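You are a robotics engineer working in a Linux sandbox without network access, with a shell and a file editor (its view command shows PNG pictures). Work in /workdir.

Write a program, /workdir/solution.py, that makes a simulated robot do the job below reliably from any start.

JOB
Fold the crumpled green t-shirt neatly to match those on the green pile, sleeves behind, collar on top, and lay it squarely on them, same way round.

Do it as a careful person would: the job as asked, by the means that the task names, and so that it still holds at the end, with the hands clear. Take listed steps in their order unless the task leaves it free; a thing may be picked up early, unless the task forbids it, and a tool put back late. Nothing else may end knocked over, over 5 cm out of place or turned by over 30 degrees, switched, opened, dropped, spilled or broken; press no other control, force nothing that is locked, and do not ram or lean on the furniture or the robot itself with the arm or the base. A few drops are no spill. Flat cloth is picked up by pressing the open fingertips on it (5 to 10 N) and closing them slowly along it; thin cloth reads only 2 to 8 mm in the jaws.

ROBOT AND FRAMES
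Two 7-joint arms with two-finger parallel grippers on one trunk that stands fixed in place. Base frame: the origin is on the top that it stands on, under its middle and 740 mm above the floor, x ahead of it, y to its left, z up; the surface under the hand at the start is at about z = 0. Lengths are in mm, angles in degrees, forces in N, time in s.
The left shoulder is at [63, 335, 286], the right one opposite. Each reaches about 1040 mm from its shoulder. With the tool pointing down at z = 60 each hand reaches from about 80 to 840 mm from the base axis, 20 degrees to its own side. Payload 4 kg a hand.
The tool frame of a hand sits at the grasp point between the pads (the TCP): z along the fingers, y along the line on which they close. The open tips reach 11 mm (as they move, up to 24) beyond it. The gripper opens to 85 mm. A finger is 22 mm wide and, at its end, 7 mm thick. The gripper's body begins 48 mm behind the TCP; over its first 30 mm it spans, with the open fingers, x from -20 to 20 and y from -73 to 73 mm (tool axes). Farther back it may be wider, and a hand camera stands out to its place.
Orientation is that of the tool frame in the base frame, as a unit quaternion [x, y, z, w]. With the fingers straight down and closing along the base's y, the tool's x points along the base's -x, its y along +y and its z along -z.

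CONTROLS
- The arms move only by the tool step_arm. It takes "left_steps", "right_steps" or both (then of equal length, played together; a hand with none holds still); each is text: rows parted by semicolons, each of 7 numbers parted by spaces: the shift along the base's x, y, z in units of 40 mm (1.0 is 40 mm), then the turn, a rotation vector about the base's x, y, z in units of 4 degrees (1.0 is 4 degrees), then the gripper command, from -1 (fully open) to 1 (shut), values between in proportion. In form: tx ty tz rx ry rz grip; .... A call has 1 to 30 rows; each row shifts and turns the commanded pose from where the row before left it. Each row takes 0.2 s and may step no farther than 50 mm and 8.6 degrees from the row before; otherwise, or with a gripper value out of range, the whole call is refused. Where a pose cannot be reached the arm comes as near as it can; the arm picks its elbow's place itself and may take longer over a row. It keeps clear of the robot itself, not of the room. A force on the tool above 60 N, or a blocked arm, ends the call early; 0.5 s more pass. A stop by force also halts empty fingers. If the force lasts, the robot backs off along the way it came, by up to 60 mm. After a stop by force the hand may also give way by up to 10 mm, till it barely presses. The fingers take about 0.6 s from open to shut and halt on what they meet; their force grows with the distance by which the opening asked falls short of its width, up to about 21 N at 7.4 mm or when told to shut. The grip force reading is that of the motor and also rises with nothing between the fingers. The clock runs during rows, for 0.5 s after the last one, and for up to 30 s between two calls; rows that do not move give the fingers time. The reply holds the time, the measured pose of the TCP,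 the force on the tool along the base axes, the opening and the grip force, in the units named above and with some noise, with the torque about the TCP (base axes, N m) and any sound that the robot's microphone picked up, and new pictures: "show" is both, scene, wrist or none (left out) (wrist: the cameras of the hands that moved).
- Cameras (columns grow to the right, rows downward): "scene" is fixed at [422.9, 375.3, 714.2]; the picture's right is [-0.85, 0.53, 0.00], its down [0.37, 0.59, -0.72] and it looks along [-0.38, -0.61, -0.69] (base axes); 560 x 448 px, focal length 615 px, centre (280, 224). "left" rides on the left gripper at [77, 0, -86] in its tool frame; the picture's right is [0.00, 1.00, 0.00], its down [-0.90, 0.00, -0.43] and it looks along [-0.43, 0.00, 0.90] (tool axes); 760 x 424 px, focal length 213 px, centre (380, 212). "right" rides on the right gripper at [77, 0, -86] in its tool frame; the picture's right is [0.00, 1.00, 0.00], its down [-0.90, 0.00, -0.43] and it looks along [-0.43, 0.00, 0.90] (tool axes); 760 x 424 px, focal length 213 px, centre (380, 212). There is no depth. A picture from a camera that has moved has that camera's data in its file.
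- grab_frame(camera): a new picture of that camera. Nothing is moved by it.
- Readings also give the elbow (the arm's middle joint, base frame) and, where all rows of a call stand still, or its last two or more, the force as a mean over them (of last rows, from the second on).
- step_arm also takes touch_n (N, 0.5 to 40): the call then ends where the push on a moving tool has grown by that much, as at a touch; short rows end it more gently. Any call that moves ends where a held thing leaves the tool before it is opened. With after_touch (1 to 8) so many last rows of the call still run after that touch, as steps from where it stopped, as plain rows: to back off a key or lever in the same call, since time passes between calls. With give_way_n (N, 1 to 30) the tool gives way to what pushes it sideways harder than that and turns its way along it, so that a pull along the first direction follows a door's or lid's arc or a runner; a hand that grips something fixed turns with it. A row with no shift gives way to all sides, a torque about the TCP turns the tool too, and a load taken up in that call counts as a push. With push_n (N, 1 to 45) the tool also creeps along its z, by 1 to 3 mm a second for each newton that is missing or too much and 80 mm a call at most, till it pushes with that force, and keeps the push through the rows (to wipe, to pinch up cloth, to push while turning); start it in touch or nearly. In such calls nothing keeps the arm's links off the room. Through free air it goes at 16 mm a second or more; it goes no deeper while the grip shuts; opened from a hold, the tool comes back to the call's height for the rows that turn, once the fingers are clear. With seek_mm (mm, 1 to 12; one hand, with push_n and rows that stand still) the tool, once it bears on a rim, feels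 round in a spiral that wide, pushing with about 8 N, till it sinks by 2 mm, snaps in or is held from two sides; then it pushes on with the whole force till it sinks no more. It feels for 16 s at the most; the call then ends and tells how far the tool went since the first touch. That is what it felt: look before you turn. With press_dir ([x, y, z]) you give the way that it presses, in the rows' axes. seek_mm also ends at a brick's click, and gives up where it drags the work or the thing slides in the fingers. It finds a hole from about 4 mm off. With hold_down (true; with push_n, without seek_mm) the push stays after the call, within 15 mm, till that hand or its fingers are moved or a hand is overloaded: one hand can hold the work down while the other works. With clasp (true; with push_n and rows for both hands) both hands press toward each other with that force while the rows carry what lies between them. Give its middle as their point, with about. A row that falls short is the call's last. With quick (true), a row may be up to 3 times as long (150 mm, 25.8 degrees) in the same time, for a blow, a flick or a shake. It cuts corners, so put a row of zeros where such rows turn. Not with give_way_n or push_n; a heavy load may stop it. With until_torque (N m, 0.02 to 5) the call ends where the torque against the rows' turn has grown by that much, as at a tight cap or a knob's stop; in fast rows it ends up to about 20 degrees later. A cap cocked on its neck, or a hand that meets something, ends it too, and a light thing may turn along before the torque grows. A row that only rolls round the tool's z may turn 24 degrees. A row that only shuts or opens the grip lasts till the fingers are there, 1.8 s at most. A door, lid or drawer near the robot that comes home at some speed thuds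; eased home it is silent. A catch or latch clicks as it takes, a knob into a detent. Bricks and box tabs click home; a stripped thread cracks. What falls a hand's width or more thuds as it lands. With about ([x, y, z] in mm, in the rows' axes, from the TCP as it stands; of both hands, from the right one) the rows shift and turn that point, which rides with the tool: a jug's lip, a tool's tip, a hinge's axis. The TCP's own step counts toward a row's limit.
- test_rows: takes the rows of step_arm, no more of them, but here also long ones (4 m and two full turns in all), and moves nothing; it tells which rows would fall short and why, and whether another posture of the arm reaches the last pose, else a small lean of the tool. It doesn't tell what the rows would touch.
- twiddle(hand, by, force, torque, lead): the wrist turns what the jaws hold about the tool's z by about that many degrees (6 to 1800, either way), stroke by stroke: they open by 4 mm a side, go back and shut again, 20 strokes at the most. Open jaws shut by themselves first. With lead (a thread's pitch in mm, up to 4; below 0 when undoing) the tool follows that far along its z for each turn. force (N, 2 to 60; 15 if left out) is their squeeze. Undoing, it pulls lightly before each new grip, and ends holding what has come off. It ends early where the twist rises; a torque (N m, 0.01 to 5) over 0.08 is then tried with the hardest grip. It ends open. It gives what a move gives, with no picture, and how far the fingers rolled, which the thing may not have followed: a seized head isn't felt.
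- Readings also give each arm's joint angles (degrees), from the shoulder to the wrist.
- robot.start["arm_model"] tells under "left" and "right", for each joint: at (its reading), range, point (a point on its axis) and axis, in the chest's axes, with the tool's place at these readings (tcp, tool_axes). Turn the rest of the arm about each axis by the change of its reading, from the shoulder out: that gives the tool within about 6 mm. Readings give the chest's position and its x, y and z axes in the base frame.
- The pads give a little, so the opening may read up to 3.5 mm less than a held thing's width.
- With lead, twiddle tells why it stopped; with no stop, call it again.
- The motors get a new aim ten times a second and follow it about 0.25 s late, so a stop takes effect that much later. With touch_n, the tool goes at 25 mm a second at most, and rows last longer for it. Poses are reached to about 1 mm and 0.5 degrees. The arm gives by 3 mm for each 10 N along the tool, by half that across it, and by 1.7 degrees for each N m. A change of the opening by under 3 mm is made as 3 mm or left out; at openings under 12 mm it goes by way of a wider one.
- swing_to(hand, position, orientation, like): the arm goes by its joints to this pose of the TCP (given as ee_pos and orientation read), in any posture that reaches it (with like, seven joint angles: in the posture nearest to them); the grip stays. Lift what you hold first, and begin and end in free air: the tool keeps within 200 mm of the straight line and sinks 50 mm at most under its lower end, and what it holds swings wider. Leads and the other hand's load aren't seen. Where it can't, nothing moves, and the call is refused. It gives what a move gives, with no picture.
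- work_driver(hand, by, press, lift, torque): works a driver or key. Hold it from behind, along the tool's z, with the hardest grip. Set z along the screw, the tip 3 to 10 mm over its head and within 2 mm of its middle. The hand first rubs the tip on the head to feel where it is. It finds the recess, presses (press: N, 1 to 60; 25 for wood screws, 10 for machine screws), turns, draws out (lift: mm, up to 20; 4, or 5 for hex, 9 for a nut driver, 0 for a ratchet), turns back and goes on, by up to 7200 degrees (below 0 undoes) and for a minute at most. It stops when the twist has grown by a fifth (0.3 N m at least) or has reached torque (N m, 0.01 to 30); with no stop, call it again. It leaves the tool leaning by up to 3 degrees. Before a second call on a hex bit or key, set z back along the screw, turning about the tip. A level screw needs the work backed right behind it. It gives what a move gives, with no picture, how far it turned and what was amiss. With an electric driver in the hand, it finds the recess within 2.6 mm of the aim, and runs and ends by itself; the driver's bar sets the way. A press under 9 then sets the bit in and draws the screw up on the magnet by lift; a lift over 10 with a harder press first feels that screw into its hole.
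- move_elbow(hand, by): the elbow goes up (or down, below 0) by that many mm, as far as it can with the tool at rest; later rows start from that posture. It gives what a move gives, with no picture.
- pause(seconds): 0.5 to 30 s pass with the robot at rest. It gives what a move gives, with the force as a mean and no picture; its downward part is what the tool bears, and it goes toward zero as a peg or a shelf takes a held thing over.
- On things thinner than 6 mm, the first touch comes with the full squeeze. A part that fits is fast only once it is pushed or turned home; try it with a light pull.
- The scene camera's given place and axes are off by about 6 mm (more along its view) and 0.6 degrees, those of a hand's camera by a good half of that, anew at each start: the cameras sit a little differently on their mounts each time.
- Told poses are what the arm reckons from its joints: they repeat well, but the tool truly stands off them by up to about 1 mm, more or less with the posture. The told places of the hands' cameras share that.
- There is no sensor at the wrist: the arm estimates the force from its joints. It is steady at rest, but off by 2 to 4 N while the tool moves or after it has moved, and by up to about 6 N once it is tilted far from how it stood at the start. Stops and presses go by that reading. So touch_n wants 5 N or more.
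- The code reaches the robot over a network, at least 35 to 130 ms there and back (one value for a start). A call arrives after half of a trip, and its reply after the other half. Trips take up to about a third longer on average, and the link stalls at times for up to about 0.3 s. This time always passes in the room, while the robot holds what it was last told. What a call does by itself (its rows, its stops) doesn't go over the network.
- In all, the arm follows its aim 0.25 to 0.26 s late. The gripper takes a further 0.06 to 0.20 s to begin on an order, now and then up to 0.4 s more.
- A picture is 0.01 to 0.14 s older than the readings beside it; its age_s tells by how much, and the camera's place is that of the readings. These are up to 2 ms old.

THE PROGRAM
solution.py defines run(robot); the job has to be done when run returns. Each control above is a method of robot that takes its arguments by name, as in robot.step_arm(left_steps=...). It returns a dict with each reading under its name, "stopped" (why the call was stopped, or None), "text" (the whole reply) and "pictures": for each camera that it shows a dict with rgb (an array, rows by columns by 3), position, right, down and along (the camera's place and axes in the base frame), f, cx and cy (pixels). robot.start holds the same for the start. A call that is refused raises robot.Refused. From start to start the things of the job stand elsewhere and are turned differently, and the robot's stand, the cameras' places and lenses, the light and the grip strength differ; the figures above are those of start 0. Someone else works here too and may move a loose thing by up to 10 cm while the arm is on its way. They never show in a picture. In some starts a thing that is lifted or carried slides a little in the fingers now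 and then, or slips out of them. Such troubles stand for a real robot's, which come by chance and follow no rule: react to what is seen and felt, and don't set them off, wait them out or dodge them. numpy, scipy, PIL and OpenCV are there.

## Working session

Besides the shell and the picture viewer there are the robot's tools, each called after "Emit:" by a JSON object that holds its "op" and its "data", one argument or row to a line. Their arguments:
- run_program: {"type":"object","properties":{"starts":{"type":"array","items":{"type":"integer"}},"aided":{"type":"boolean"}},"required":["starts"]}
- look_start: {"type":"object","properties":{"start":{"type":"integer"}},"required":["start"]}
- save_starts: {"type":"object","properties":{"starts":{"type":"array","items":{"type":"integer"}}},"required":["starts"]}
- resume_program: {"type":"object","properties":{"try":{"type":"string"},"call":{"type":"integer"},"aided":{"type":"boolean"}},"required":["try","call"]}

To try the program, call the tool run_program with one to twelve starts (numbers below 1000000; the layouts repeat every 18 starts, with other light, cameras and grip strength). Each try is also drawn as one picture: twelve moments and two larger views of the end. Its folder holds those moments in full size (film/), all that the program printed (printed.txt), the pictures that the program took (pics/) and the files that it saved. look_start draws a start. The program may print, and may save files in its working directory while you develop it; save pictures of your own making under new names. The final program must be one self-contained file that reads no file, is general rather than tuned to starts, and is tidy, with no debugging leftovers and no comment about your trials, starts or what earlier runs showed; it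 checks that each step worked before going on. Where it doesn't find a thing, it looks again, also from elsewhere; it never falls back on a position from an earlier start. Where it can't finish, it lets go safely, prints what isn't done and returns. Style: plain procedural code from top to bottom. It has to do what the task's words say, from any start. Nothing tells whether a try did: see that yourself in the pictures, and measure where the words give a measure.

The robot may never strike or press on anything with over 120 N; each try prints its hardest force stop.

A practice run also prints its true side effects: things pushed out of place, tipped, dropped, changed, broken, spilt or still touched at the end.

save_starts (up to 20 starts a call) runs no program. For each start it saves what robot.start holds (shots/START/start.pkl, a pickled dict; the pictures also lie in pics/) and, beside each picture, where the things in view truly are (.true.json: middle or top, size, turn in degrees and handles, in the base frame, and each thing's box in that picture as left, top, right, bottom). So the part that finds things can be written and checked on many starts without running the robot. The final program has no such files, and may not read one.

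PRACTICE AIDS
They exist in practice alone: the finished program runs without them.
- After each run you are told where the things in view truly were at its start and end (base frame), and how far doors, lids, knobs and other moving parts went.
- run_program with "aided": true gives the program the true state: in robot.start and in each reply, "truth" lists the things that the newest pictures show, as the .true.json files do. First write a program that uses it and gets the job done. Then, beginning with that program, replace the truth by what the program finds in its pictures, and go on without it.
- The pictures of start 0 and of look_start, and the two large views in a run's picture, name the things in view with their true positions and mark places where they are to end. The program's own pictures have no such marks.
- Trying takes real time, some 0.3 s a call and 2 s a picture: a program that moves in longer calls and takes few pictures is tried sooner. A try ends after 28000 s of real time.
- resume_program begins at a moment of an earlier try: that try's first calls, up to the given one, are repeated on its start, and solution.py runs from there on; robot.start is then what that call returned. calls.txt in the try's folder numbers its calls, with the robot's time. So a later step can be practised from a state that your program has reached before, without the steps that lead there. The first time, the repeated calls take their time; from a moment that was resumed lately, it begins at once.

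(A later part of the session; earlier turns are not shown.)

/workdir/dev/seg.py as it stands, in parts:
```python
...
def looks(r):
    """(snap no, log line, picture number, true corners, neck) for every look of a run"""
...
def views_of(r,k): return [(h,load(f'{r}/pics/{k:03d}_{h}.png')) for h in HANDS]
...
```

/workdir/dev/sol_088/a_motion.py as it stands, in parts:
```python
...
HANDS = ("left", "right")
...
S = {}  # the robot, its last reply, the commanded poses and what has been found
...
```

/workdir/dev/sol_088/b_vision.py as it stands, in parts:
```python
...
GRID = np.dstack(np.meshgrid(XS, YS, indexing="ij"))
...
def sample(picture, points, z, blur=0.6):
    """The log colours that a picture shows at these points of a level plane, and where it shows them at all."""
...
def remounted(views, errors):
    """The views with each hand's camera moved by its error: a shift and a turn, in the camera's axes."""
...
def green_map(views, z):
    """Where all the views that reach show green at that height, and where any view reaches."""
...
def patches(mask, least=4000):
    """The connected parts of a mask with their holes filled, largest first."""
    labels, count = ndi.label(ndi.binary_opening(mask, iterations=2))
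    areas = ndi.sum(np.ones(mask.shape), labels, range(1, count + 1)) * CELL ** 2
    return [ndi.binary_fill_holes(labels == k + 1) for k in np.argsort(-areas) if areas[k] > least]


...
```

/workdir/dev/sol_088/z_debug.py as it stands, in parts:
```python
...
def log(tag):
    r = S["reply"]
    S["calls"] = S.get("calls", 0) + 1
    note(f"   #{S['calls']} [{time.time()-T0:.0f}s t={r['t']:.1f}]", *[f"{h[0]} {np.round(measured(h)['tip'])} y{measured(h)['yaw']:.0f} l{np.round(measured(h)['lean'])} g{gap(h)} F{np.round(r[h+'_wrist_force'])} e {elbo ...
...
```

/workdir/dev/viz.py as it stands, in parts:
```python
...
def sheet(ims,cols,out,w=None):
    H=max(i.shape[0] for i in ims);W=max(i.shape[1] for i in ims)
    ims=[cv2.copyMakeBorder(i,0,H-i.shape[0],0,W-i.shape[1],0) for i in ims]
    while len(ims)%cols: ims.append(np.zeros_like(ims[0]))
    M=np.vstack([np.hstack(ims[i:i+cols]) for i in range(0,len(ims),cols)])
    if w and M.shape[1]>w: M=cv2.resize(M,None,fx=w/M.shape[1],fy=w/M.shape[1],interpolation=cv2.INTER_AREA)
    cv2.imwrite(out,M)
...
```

View /workdir/v/b.png

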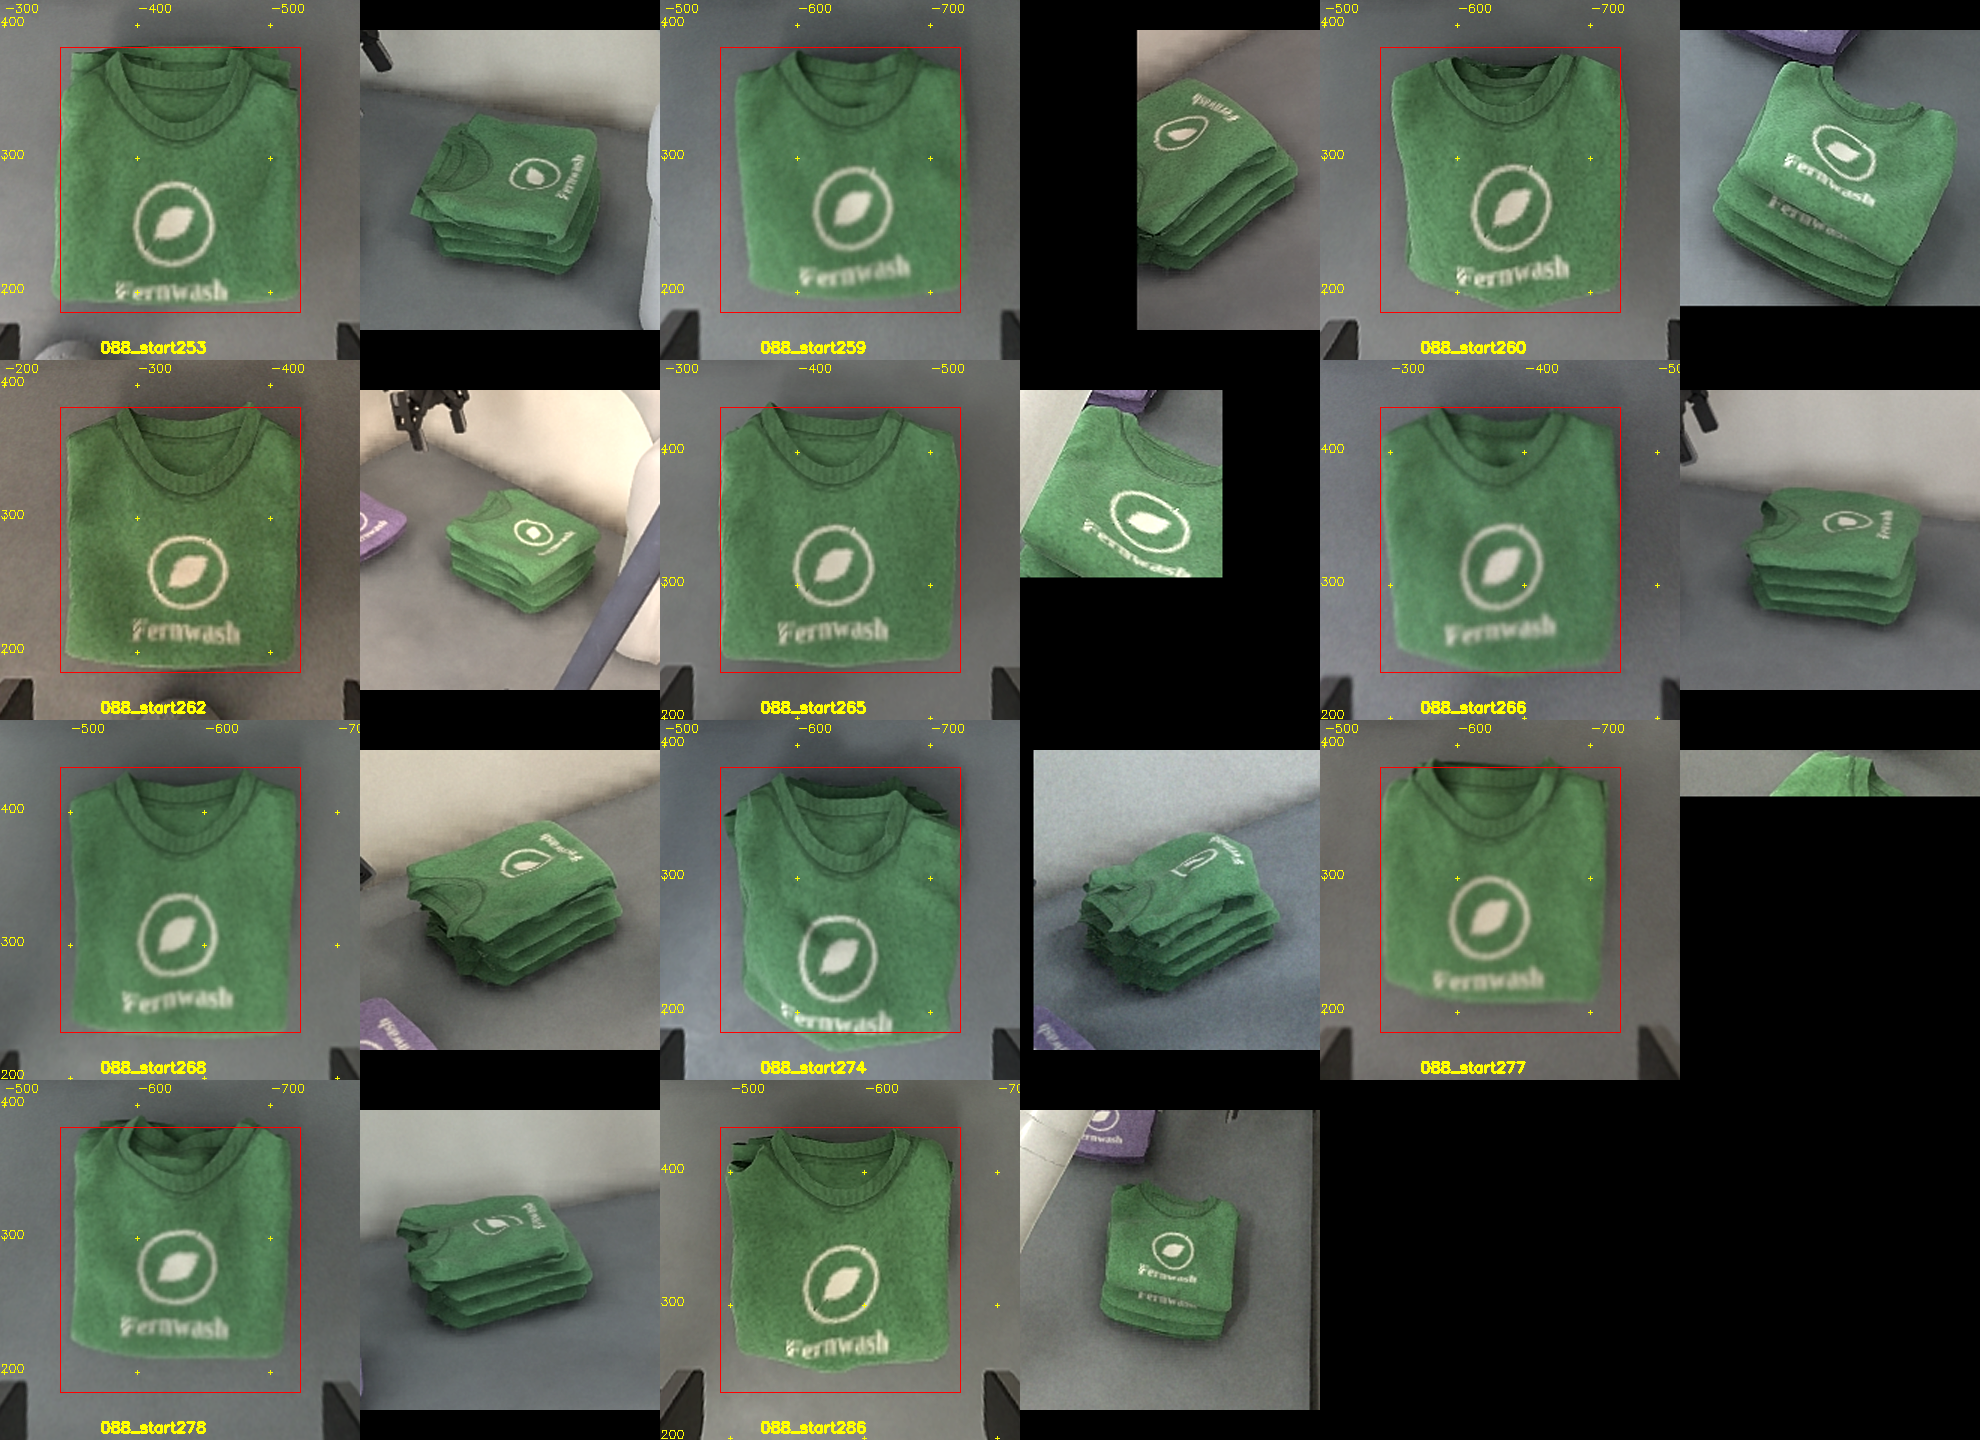

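View /workdir/v/a.png

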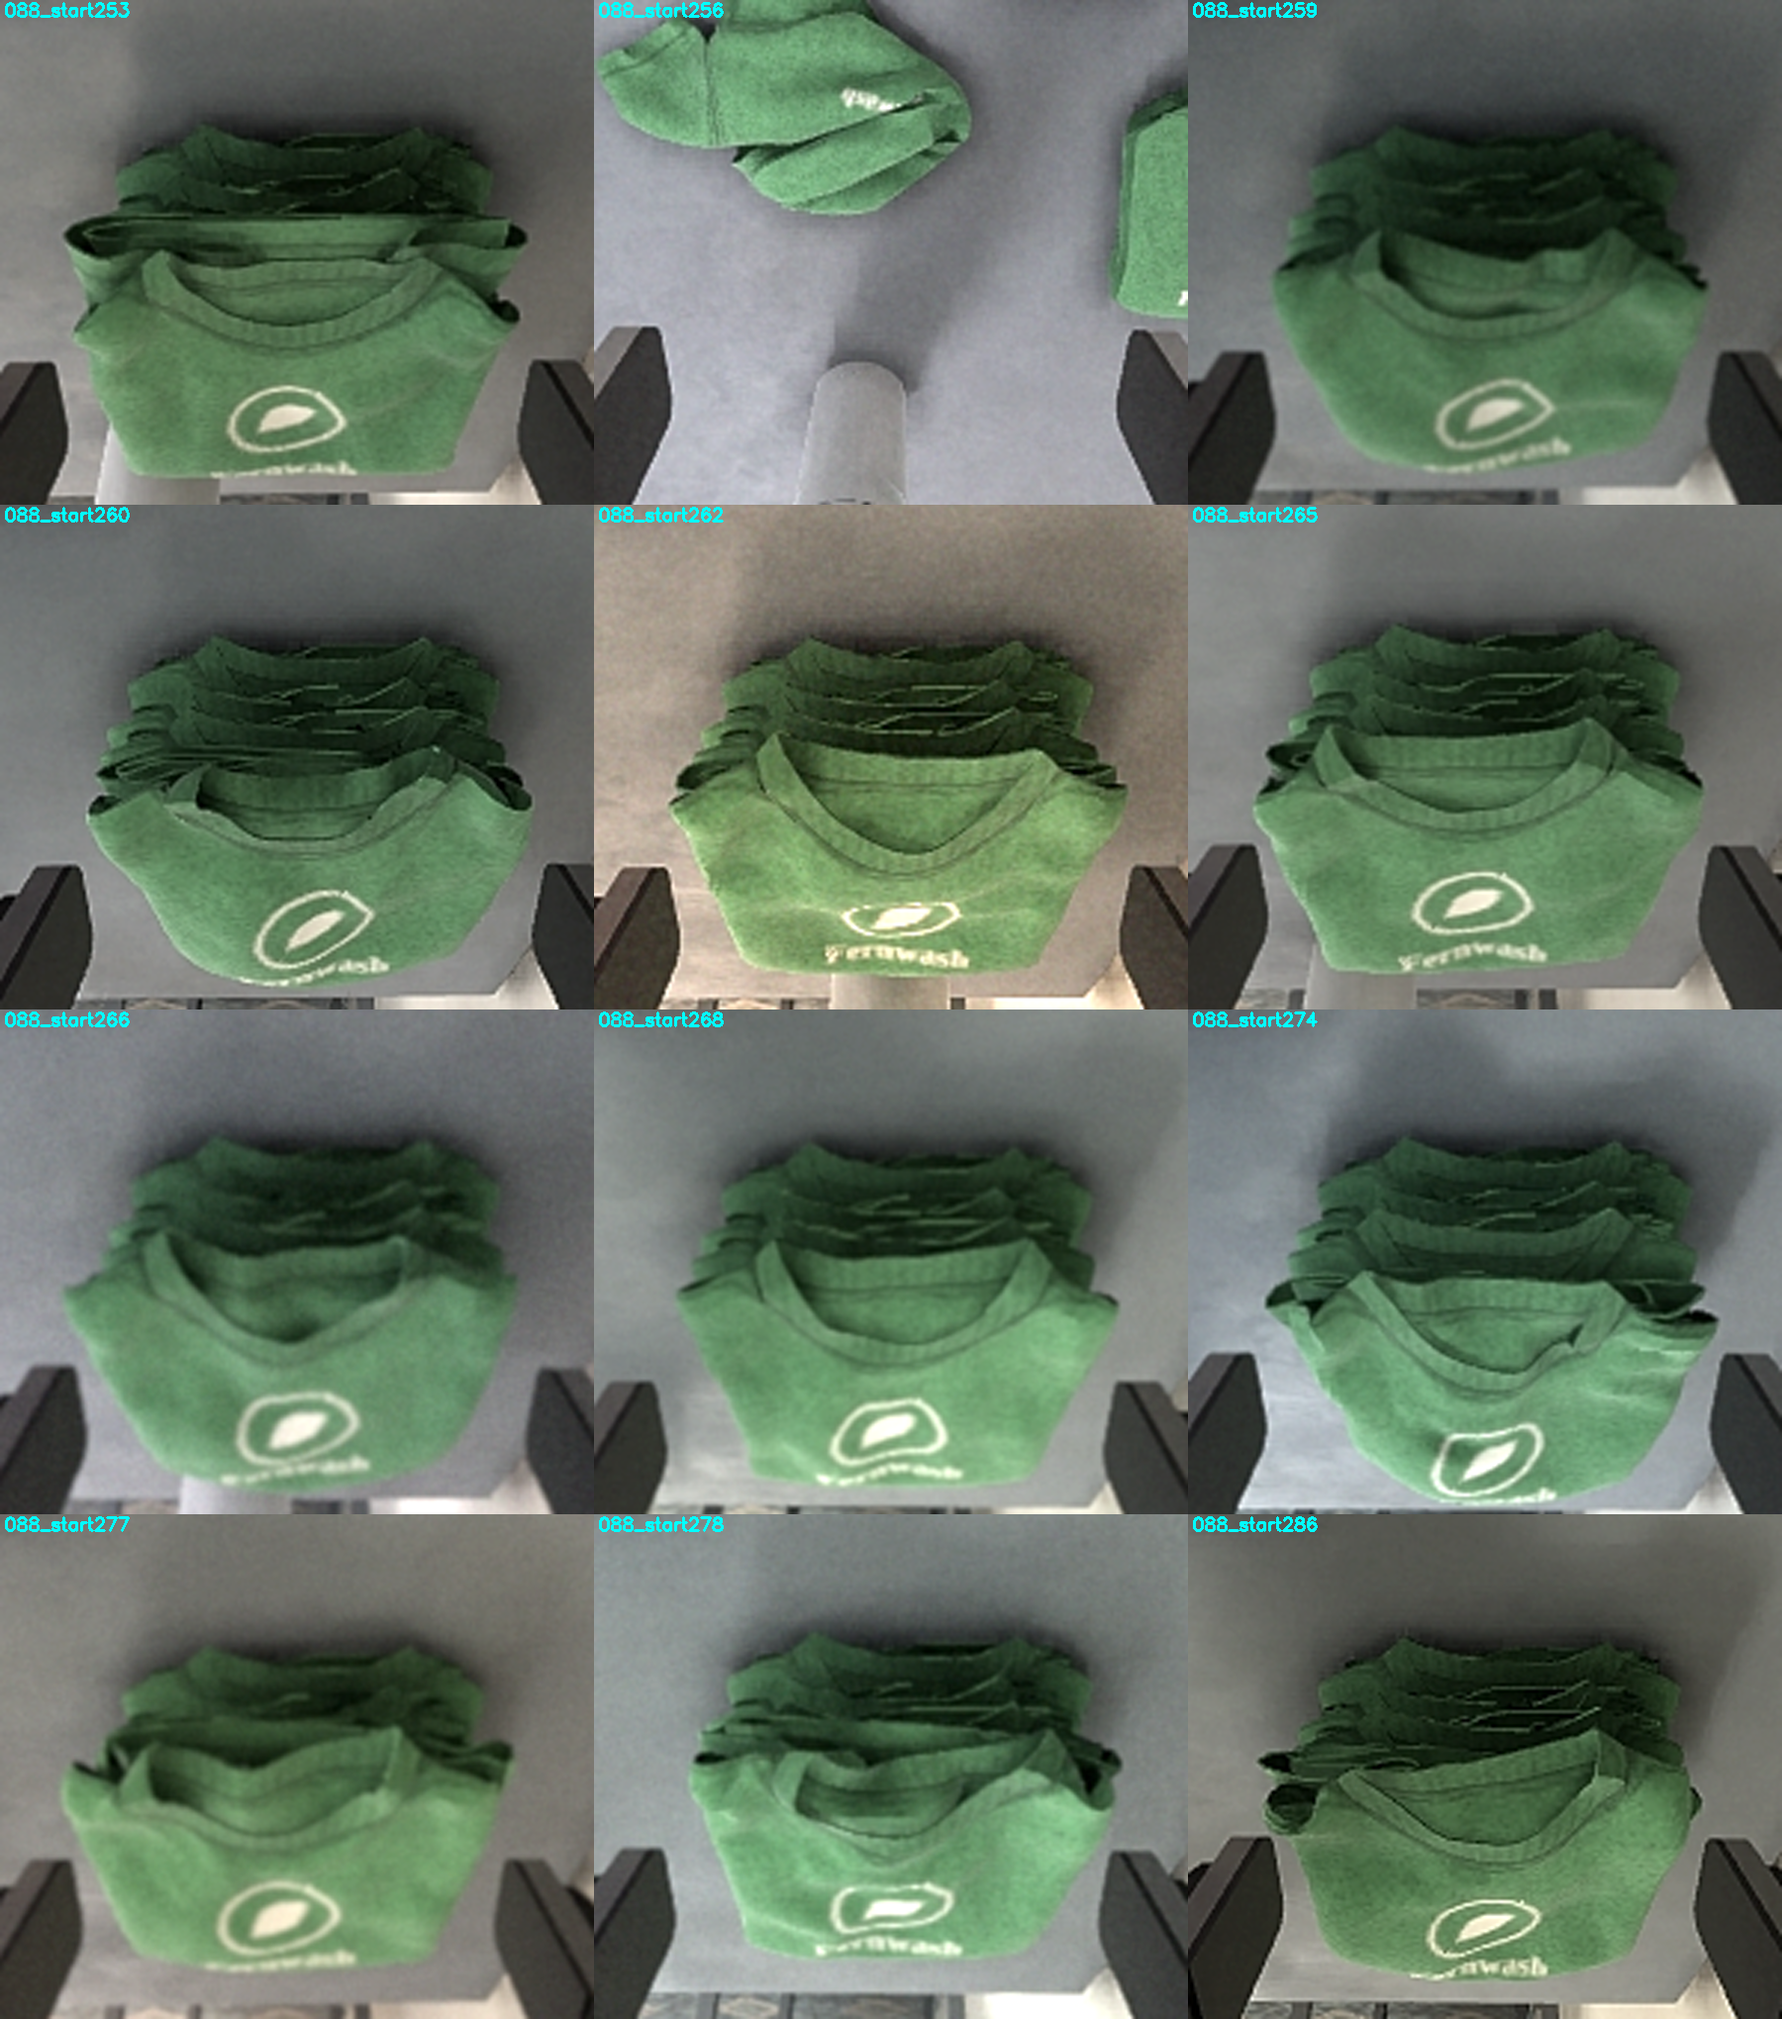

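```bash
cd /workdir; cat dev/t26.py; cat dev/rep.sh; cat sol/z_debug.py | head -90; grep -n "CHECK\|flat \|TROUBLE" runs/088_start256/log.txt | cut -c1-220
```

```text
from seg import *
ims=[]
for a in sys.argv[1:]:
    r='/workdir/runs/'+a; txt=open(r+'/log.txt').read()
    E=np.array([float(x) for x in re.search(r'mount errors \d+ \[(.*?)\]',txt).group(1).split()]); E=dict(zip(HANDS,E.reshape(2,6)))
    L=looks(r); i=max(k for k,x in enumerate(L) if x[1].startswith('SPREAD'))
    row=[x for x in L[i:]]; row=row[:4]+row[-1:]
    for sn,l,k,_,_ in row:
        views=remounted(views_of(r,k),E); green,seen=green_map(views,4)
        shirt=[p for p in patches(green,6000) if (p&S['pile']['mask']).sum()<0.2*S['pile']['mask'].sum()][0]
        c=GRID[shirt].mean(0); P=c+np.dstack(np.meshgrid(np.arange(200,-220,-1.),np.arange(200,-200,-1.),indexing='ij'))
        im=np.hstack([(np.exp(sample(p,P[:,i*200:(i+1)*200],12,.3)[0])-4)*1.4 for i,(h,p) in enumerate(views)]).clip(0,255).astype(np.uint8)[:,:,::-1].copy()
        cv2.putText(im,f'{a[-3:]} {k}',(4,16),0,.6,(255,255,0),2); ims.append(im)
sheet(ims,5,'/workdir/v/a.png')
#!/bin/bash
cd /workdir; date; for r in "$@"; do grep -E "VARIANT|INSPECT|MISSED|TROUBLE|no plan|SHORT" runs/$r*/log.txt; grep truth runs/$r*/log.txt | tail -1; done; python3 dev/ends.py "$@"; cp v/a.png v/b.png; python3 dev/side.py "$@"
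python3 -c "
import cv2,numpy as np
a,b=cv2.imread('v/b.png'),cv2.imread('v/a.png'); b=cv2.resize(b,None,fx=a.shape[1]/b.shape[1],fy=a.shape[1]/b.shape[1]); cv2.imwrite('v/a.png',np.vstack([a,b]))"


import time
T0 = time.time()
LOG = []
def note(*a):
    if not LOG: LOG.append(open("log.txt", "w"))
    np.set_printoptions(precision=1, suppress=True, linewidth=200)
    print(*a, file=LOG[0], flush=True)
def extra():
    return [l for l in S["reply"]["text"].split("\n") if not l.startswith(("t:", "left_", "right_", "chest", "pictures", "left joints allow", "right joints allow", "truth"))]
def log(tag):
    r = S["reply"]
    S["calls"] = S.get("calls", 0) + 1
    note(f"   #{S['calls']} [{time.time()-T0:.0f}s t={r['t']:.1f}]", *[f"{h[0]} {np.round(measured(h)['tip'])} y{measured(h)['yaw']:.0f} l{np.round(measured(h)['lean'])} g{gap(h)} F{np.round(r[h+'_wrist_force'])} e {elbow_off(h):.0f} j {' '.join(str(round(a)) for a in r[h+'_joint angles'])} |" for h in HANDS])
def truth():
    if not S["reply"].get("truth"): note("   look")
    for o in S["reply"].get("truth") or []:
        if o["name"] == "peg basket":
            at = np.array(o["centre"])
            if np.linalg.norm(at - S.setdefault("basket", at)) > 0.5: note("BASKET", at - S["basket"])
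            S["basket"] = at
        if o["name"] == "green t-shirt": note("   truth", np.array(o["own_corners"]).astype(int).tolist(), "neck", o["neck"], "open", o["lies_open"], "top", o["top_z"])
def snap(text, views, z, mask=None, lines=(), dots=()):
    tot = np.zeros(GRID.shape[:2] + (3,)); w = np.zeros(GRID.shape[:2])
    for h, p in views:
        c, ok = sample(p, GRID, z, .3)
        k = ok / np.linalg.norm(np.dstack([GRID, np.zeros(w.shape)]) - p["position"], axis=2) ** 12
        tot += (np.exp(c) - 4) * k[..., None]; w += k
    im = (tot / np.maximum(w, 1e-60)[..., None]).clip(0, 255).astype(np.uint8)[:, :, ::-1].copy()
    px = lambda P: np.rint((np.asarray(P) - GRID[0, 0])[..., ::-1] / CELL).astype(np.int32)
    if mask is not None: im[mask & ~ndi.binary_erosion(mask)] = (0, 200, 0)
    for l in lines: cv2.polylines(im, [px(l)], False, (0, 0, 255))
    for d in dots: cv2.circle(im, tuple(int(v) for v in px(d)), 3, (0, 255, 255), -1)
    j = int((S["spot"][1] - YS[0]) / CELL) if "spot" in S else 0
    im = im[10:370, max(0, j - 290):j + 210][::-1, ::-1].copy() if "spot" in S else im[::-1, ::-1].copy()
    S["snaps"] = S.get("snaps", 0) + 1
    cv2.putText(im, f"{S['snaps']} #{S.get('calls', 0)} {text}", (4, 16), 0, .55, (255, 255, 0), 2)
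    cv2.imwrite(f"snap{S['snaps']:02d}.png", im)
def widths(shirt, pose):
    f = local(pose, GRID[shirt])
    out = []
    for u in (50, 110, 180, 250, 310, 370):
        v = f[abs(f[:, 0] - u) < 4][:, 1]
        if len(v): out.append(f"{u}:{v.min():.0f}/{v.max():.0f}")
    return " ".join(out) + f" u {f[:,0].min():.0f}/{f[:,0].max():.0f}"
def resurvey(robot):
    """for resumed runs: rebuild the maps (cached per layout)"""
    import pickle, os
    begin(robot)
    key = "/workdir/cache/%s.pkl" % os.getcwd().split("start")[-1]
    note("cwd", os.getcwd())
    yc = (S["pose"]["left"]["tip"][1] + S["pose"]["right"]["tip"][1]) / 2
    S["walls"] = np.minimum(730 - GRID[..., 0], GRID[..., 1] - (yc - 620))
    travel({"left": upright((459, yc + 88), 340), "right": upright((438, yc - 450), 280)}, show="wrist")
    survey()
def admire():
    c = S["pile"]["pose"]
    h = "right"
    views = look_with(h, c[:2] + (10, 0), 230); truth()
    S["spot"] = np.array([c[0], c[1] + 80, 0])
    box = placed(c, np.array([(1, 1), (1, -1), (-1, -1), (-1, 1), (1, 1)]) * S["pile"]["size"] / 2)
    snap("end", views, S["pile"]["top"] + 8, None, [box])
    move([{h: to(c[:2] + (160, 0), 150, 180, (-25, 0))}], show="both")
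def elbow_off(h):
    p = measured(h); wrist = p["tip"] - (HAND + TIP) * pointing(p["lean"]); elbow = elbow_over(h, wrist)
    return (np.array(S["reply"][h + "_elbow"]) - elbow)[:2] @ heading(azimuth(h, wrist) + 90 * SIDE[h])
def cached(robot, name):
    import pickle, os
    f = "/workdir/cache/%s.pkl" % name
    if os.path.exists(f):
        begin(robot); S.update(pickle.load(open(f, "rb")))
    else:
        resurvey(robot); save_maps(f)
def save_maps(f="maps.pkl"):
    import pickle
    pickle.dump({k: S[k] for k in ("walls", "things", "low", "high", "room", "pile", "spot", "middle", "table hue") if k in S}, open(f, "wb"))
_begin = begin
def begin(robot):
    import pickle
    if "arm_model" not in robot.start:
        robot.start["arm_model"] = pickle.load(open("/workdir/shots/0/start.pkl", "rb"))["arm_model"]
    _begin(robot)
def start_no():
    import os
    return os.getcwd().split("start")[-1]
166:   flat 0.913 0.9 376
194:   flat 0.934 0.92 381
207:CHECK a side fold [ 207.4 -233.5    1.7] 0.78 0.908 50:-138/84 110:-188/84 180:-138/86 250:-134/88 310:-132/89 370:-129/85 u 4/389
218:CHECK a side fold [ 215.2 -240.5    2.9] 0.7 0.891 50:-76/86 110:-75/83 180:-75/86 250:-74/86 310:-71/87 370:-66/84 u 0/388
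229:CHECK the last fold [ 215.6 -239.2    1. ] 0.73 0.886 50:-76/86 110:-75/85 180:-72/86 u 3/206
230:TROUBLE the last fold did not come out right
289:TROUBLE stopped in row 15 (right hand): the held thing left the tool; the commanded pose is now the measured one
427:   flat 0.93 0.88 383
440:CHECK a side fold [ 210.9 -225.5    0.5] 0.71 0.902 50:-147/83 110:-189/85 180:-134/86 250:-131/87 310:-129/89 370:-126/86 u 7/390
452:CHECK a side fold [ 216.2 -224.6   -0. ] 0.73 0.892 50:-85/87 110:-79/85 180:-73/85 250:-73/87 310:-67/87 370:-61/87 u 4/388
468:CHECK the last fold [ 211.7 -223.4    3.4] 0.87 0.896 50:-88/89 110:-87/89 180:-84/77 u 7/202
481:CHECK the folded shirt [ 211.1 -224.8    4.6] 0.79 0.889 50:-88/89 110:-88/89 180:-86/75 u 5/203
482:TROUBLE the folded shirt did not come out right
```

```bash
cd /workdir; cat > dev/t31.py <<'EOF'
from seg import *
ims=[]
for a in sys.argv[1:]:
    r='/workdir/runs/'+a; txt=open(r+'/log.txt').read()
    E=np.array([float(x) for x in re.search(r'mount errors \d+ \[(.*?)\]',txt).group(1).split()]); E=dict(zip(HANDS,E.reshape(2,6)))
    L=looks(r); I=[k for k,x in enumerate(L[:-1]) if x[1].startswith('SPREAD') and L[k+1][1].startswith('CHECK')]
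    for i in I:
      for sn,l,k,_,_ in L[i:i+4]:
        views=remounted(views_of(r,k),E); green,seen=green_map(views,4)
        shirt=[p for p in patches(green,6000) if (p&S['pile']['mask']).sum()<0.2*S['pile']['mask'].sum()][0]
        c=GRID[shirt].mean(0); P=c+np.dstack(np.meshgrid(np.arange(220,-220,-1.),np.arange(240,-240,-1.),indexing='ij'))
        im=np.hstack([(np.exp(sample(p,P[:,i*240:(i+1)*240],8,.3)[0])-4)*1.4 for i,(h,p) in enumerate(views)]).clip(0,255).astype(np.uint8)[:,:,::-1].copy()
        cv2.putText(im,f'{a[-3:]} {k}',(4,16),0,.6,(255,255,0),2); ims.append(im)
sheet(ims,4,'/workdir/v/a.png')
EOF
cd dev; python3 t31.py 088_start256 088_start260 088_start274; cd ..; grep "CHECK\|flat " runs/088_start{260,274,278,286,268}/log.txt | cut -c10-200
```

```text
start260/log.txt:   flat 0.969 1.0 382
start260/log.txt:CHECK a side fold [ 207.8 -223.6    0.2] 0.97 0.95 50:-145/87 110:-225/85 180:-141/85 250:-139/87 310:-137/87 370:-135/87 u 4/388
start260/log.txt:CHECK a side fold [ 210.3 -215.9   -1.4] 0.97 0.956 50:-87/89 110:-85/87 180:-86/84 250:-86/84 310:-84/84 370:-81/87 u 1/391
start260/log.txt:CHECK the last fold [ 210.5 -214.4   -1.6] 0.96 0.938 50:-86/88 110:-87/89 180:-85/83 u 6/204
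start260/log.txt:CHECK the folded shirt [ 211.3 -214.7   -1.6] 0.96 0.949 50:-88/88 110:-88/90 180:-84/84 u 4/202
start260/log.txt:CHECK the folded shirt [ 324.5 -220.3   -1.4] 0.97 0.956 50:-87/90 110:-87/89 180:-83/85 u 0/205
start260/log.txt:   flat 0.944 0.71 369
start260/log.txt:   flat 0.952 0.85 373
start260/log.txt:CHECK a side fold [ 208.8 -239.6    3.3] 0.87 0.92 50:-152/81 110:-217/82 180:-137/83 250:-135/85 310:-131/88 370:-132/90 u 9/388
start260/log.txt:CHECK a side fold [ 215.2 -238.8    3.7] 0.9 0.917 50:-85/86 110:-84/84 180:-81/85 250:-83/85 310:-79/85 370:-71/87 u 6/384
start260/log.txt:CHECK the last fold [ 218.9 -239.1    4. ] 0.96 0.931 50:-87/86 110:-85/86 180:-82/85 u 4/202
start260/log.txt:CHECK the folded shirt [ 219.6 -237.9    3.7] 0.96 0.937 50:-87/85 110:-85/85 180:-80/85 u 3/202
start260/log.txt:CHECK the folded shirt [ 334.2 -228.1    2.9] 0.96 0.951 50:-87/88 110:-86/85 180:-81/83 u 3/205
start274/log.txt:   flat 0.918 0.81 368
start274/log.txt:   flat 0.941 0.94 380
start274/log.txt:CHECK a side fold [ 210.  -203.9   -2. ] 0.96 0.95 50:-134/86 110:-217/86 180:-140/84 250:-140/86 310:-138/85 370:-140/81 u 2/387
start274/log.txt:CHECK a side fold [ 210.7 -168.9   -7.4] 0.96 0.946 50:-88/86 110:-86/86 180:-86/83 250:-84/84 310:-84/85 370:-79/81 u 2/388
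start274/log.txt:CHECK the last fold [ 215.6 -171.7   -6.6] 0.95 0.954 50:-89/86 110:-90/87 180:-85/87 u 4/203
start274/log.txt:CHECK the folded shirt [ 211.6 -170.7   -7. ] 0.91 0.932 50:-88/86 110:-89/87 180:-82/87 u 5/207
start274/log.txt:CHECK the folded shirt [ 321.  -181.4   -7.2] 0.95 0.939 50:-91/89 110:-90/90 180:-83/85 u -2/210
start278/log.txt:   flat 0.943 0.96 374
start278/log.txt:CHECK a side fold [ 205.7 -218.1   -0.6] 0.86 0.923 50:-143/87 110:-221/85 180:-140/88 250:-137/89 310:-133/87 370:-134/86 u 6/386
start278/log.txt:CHECK a side fold [ 209.  -193.6   -4.1] 0.95 0.923 50:-77/88 110:-83/86 180:-84/83 250:-87/84 310:-87/82 370:-82/84 u 4/384
start278/log.txt:CHECK the last fold [ 214.1 -193.4   -4. ] 0.95 0.926 50:-83/85 110:-85/85 180:-85/80 u 1/204
start278/log.txt:CHECK the folded shirt [ 214.3 -191.    -5.4] 0.96 0.933 50:-83/85 110:-85/86 180:-85/83 u -1/204
start278/log.txt:CHECK the folded shirt [ 325.1 -206.6   -3.8] 0.97 0.938 50:-84/86 110:-86/86 180:-84/83 u -2/205
start286/log.txt:   flat 0.912 0.92 376
start286/log.txt:   flat 0.927 0.85 373
start286/log.txt:CHECK a side fold [ 242.5 -179.6    0.2] 0.73 0.902 50:-141/87 110:-185/85 180:-139/85 250:-133/87 310:-132/86 370:-130/86 u 7/390
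start286/log.txt:CHECK a side fold [ 246.  -180.1    0.1] 0.96 0.946 50:-84/86 110:-84/84 180:-82/84 250:-86/86 310:-86/86 370:-82/84 u 4/388
start286/log.txt:CHECK the last fold [ 249.5 -181.3    1.1] 0.92 0.921 50:-84/86 110:-85/83 180:-86/80 u 3/204
start286/log.txt:CHECK the folded shirt [ 249.2 -180.6    0.6] 0.91 0.922 50:-84/88 110:-85/83 180:-85/81 u 4/203
start286/log.txt:CHECK the folded shirt [ 364.8 -173.    -1.9] 0.96 0.936 50:-85/89 110:-86/87 180:-85/83 u 1/205
start268/log.txt:   flat 0.856 0.62 344
start268/log.txt:   flat 0.914 0.88 372
start268/log.txt:   flat 0.954 0.98 384
start268/log.txt:CHECK a side fold [ 242.4 -163.4    0.1] 0.98 0.945 50:-159/87 110:-219/85 180:-141/85 250:-139/87 310:-139/89 370:-137/87 u 3/390
start268/log.txt:CHECK a side fold [ 247.2 -167.2    0.6] 0.94 0.916 50:-83/85 110:-76/86 180:-79/85 250:-77/87 310:-78/86 370:-73/83 u 4/388
start268/log.txt:CHECK the last fold [ 254.  -166.8    1.1] 0.96 0.935 50:-86/88 110:-81/87 180:-81/85 u 1/205
start268/log.txt:CHECK the folded shirt [ 253.7 -166.2    0.5] 0.96 0.925 50:-84/88 110:-81/87 180:-78/84 u 2/205
start268/log.txt:CHECK the folded shirt [ 363.5 -164.1    2.5] 0.88 0.91 50:-86/86 110:-85/86 180:-84/78 u -10/208Traceback (most recent call last):
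  File "/workdir/dev/t31.py", line 6, in <module>
    L=looks(r); I=[k for k,x in enumerate(L[:-1]) if x[1].startswith('SPREAD') and L[k+1][1].startswith('CHECK')]
  File "/workdir/dev/seg.py", line 24, in looks
    out.append((n,l,pics[i],*((np.array(eval(tr[9:tr.index('neck')])),np.array(eval(tr[tr.index('neck')+4:tr.index('open')]))) if 'neck' in tr else (None,None))))
                    ~~~~^^^
IndexError: list index out of range
```

View /workdir/v/a.png

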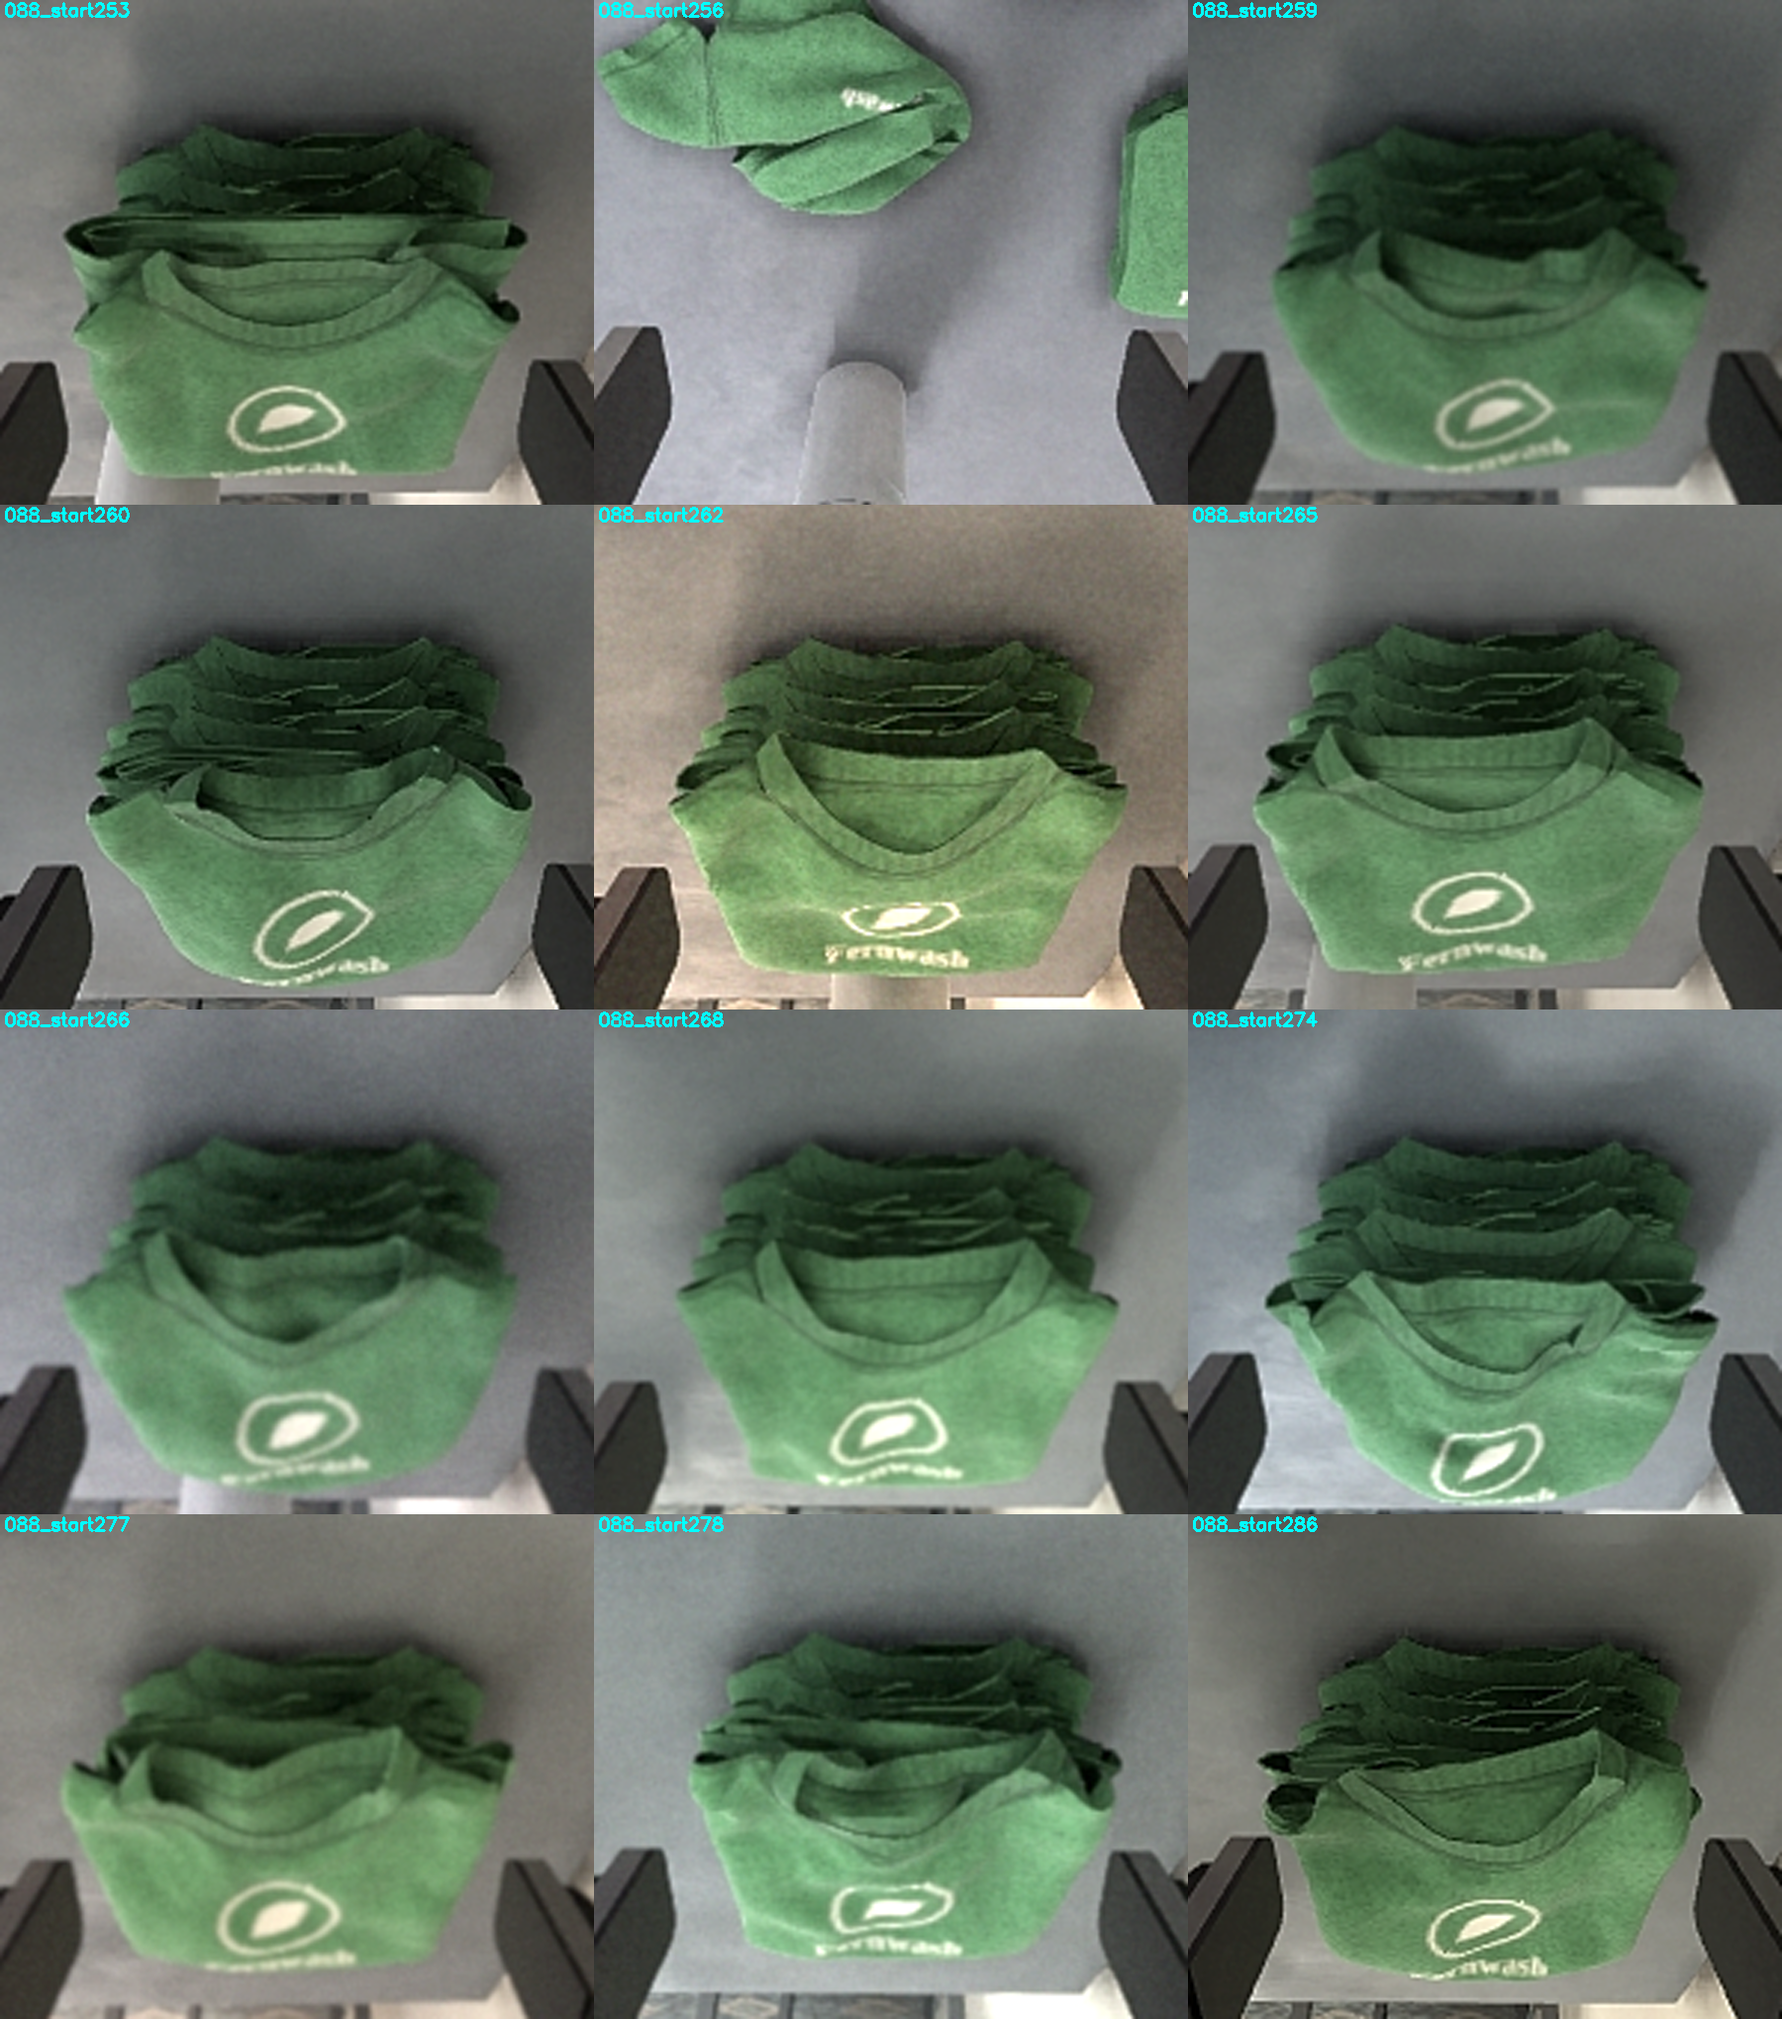

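```bash
cd /workdir; cat dev/seg.py | sed -n 1,30p; ls runs/088_start256/pics | tail -5; ls runs/088_start256/pics | wc -l; ls runs/088_start256/snap* | wc -l
```

```text
import sys,re,pickle,glob,json,os; sys.path.insert(0,'/workdir/dev')
from viz import load, sheet
src=''.join(open('/workdir/sol/'+f).read() for f in ('a_motion.py','b_vision.py','c_task.py','d_fold.py'))
exec(src)
def note(*a): pass
np.set_printoptions(precision=2,suppress=True,linewidth=200)
def look_pics(r):
    out=[]
    for f in sorted(glob.glob(r+'/pics/*_left.json'),key=lambda f:int(os.path.basename(f).split('_')[0])):
        g=f.replace('_left','_right')
        if not os.path.exists(g): continue
        a,b=json.load(open(f)),json.load(open(g))
        if abs(a['position'][1]-b['position'][1]-300)<25 and a['position'][2]>490 and b['position'][2]>490: out.append(int(os.path.basename(f).split('_')[0]))
    return out
def looks(r):
    """(snap no, log line, picture number, true corners, neck) for every look of a run"""
    S.update(pickle.load(open(r+'/maps.pkl','rb')))
    pics=look_pics(r); out=[];n=0;i=-1;tr=None
    for l in open(r+'/log.txt'):
        if l.startswith(('   truth','   look')): tr=l; i+=1
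        if l.startswith(('pile ','SPREAD','CHECK','INSPECT')):
            n+=1
            if l.startswith(('SPREAD','CHECK')):
                out.append((n,l,pics[i],*((np.array(eval(tr[9:tr.index('neck')])),np.array(eval(tr[tr.index('neck')+4:tr.index('open')]))) if 'neck' in tr else (None,None))))
    return out
def views_of(r,k): return [(h,load(f'{r}/pics/{k:03d}_{h}.png')) for h in HANDS]
def errors_of(n):
    f=f'/workdir/cache/err{n}.pkl'
    if not os.path.exists(f):
        r=f'/workdir/runs/067_start{n}'
416_right.png
425_left.json
425_left.png
425_right.json
425_right.png
194
37
```

```bash
cd /workdir/dev; sed -i 's/pics\[i\],/pics[min(i,len(pics)-1)],/; s/abs(a\[.position.\]\[1\]-b\[.position.\]\[1\]-300)<25/abs(a["position"][1]-b["position"][1]-300)<40/' seg.py; python3 t31.py 088_start256 088_start260 088_start274 && python3 -c "
import cv2
a=cv2.imread('/workdir/v/a.png'); print(a.shape); cv2.imwrite('/workdir/v/a.png',cv2.resize(a,None,fx=.8,fy=.8,interpolation=cv2.INTER_AREA))"
```

```text
(2200, 1920, 3)
```

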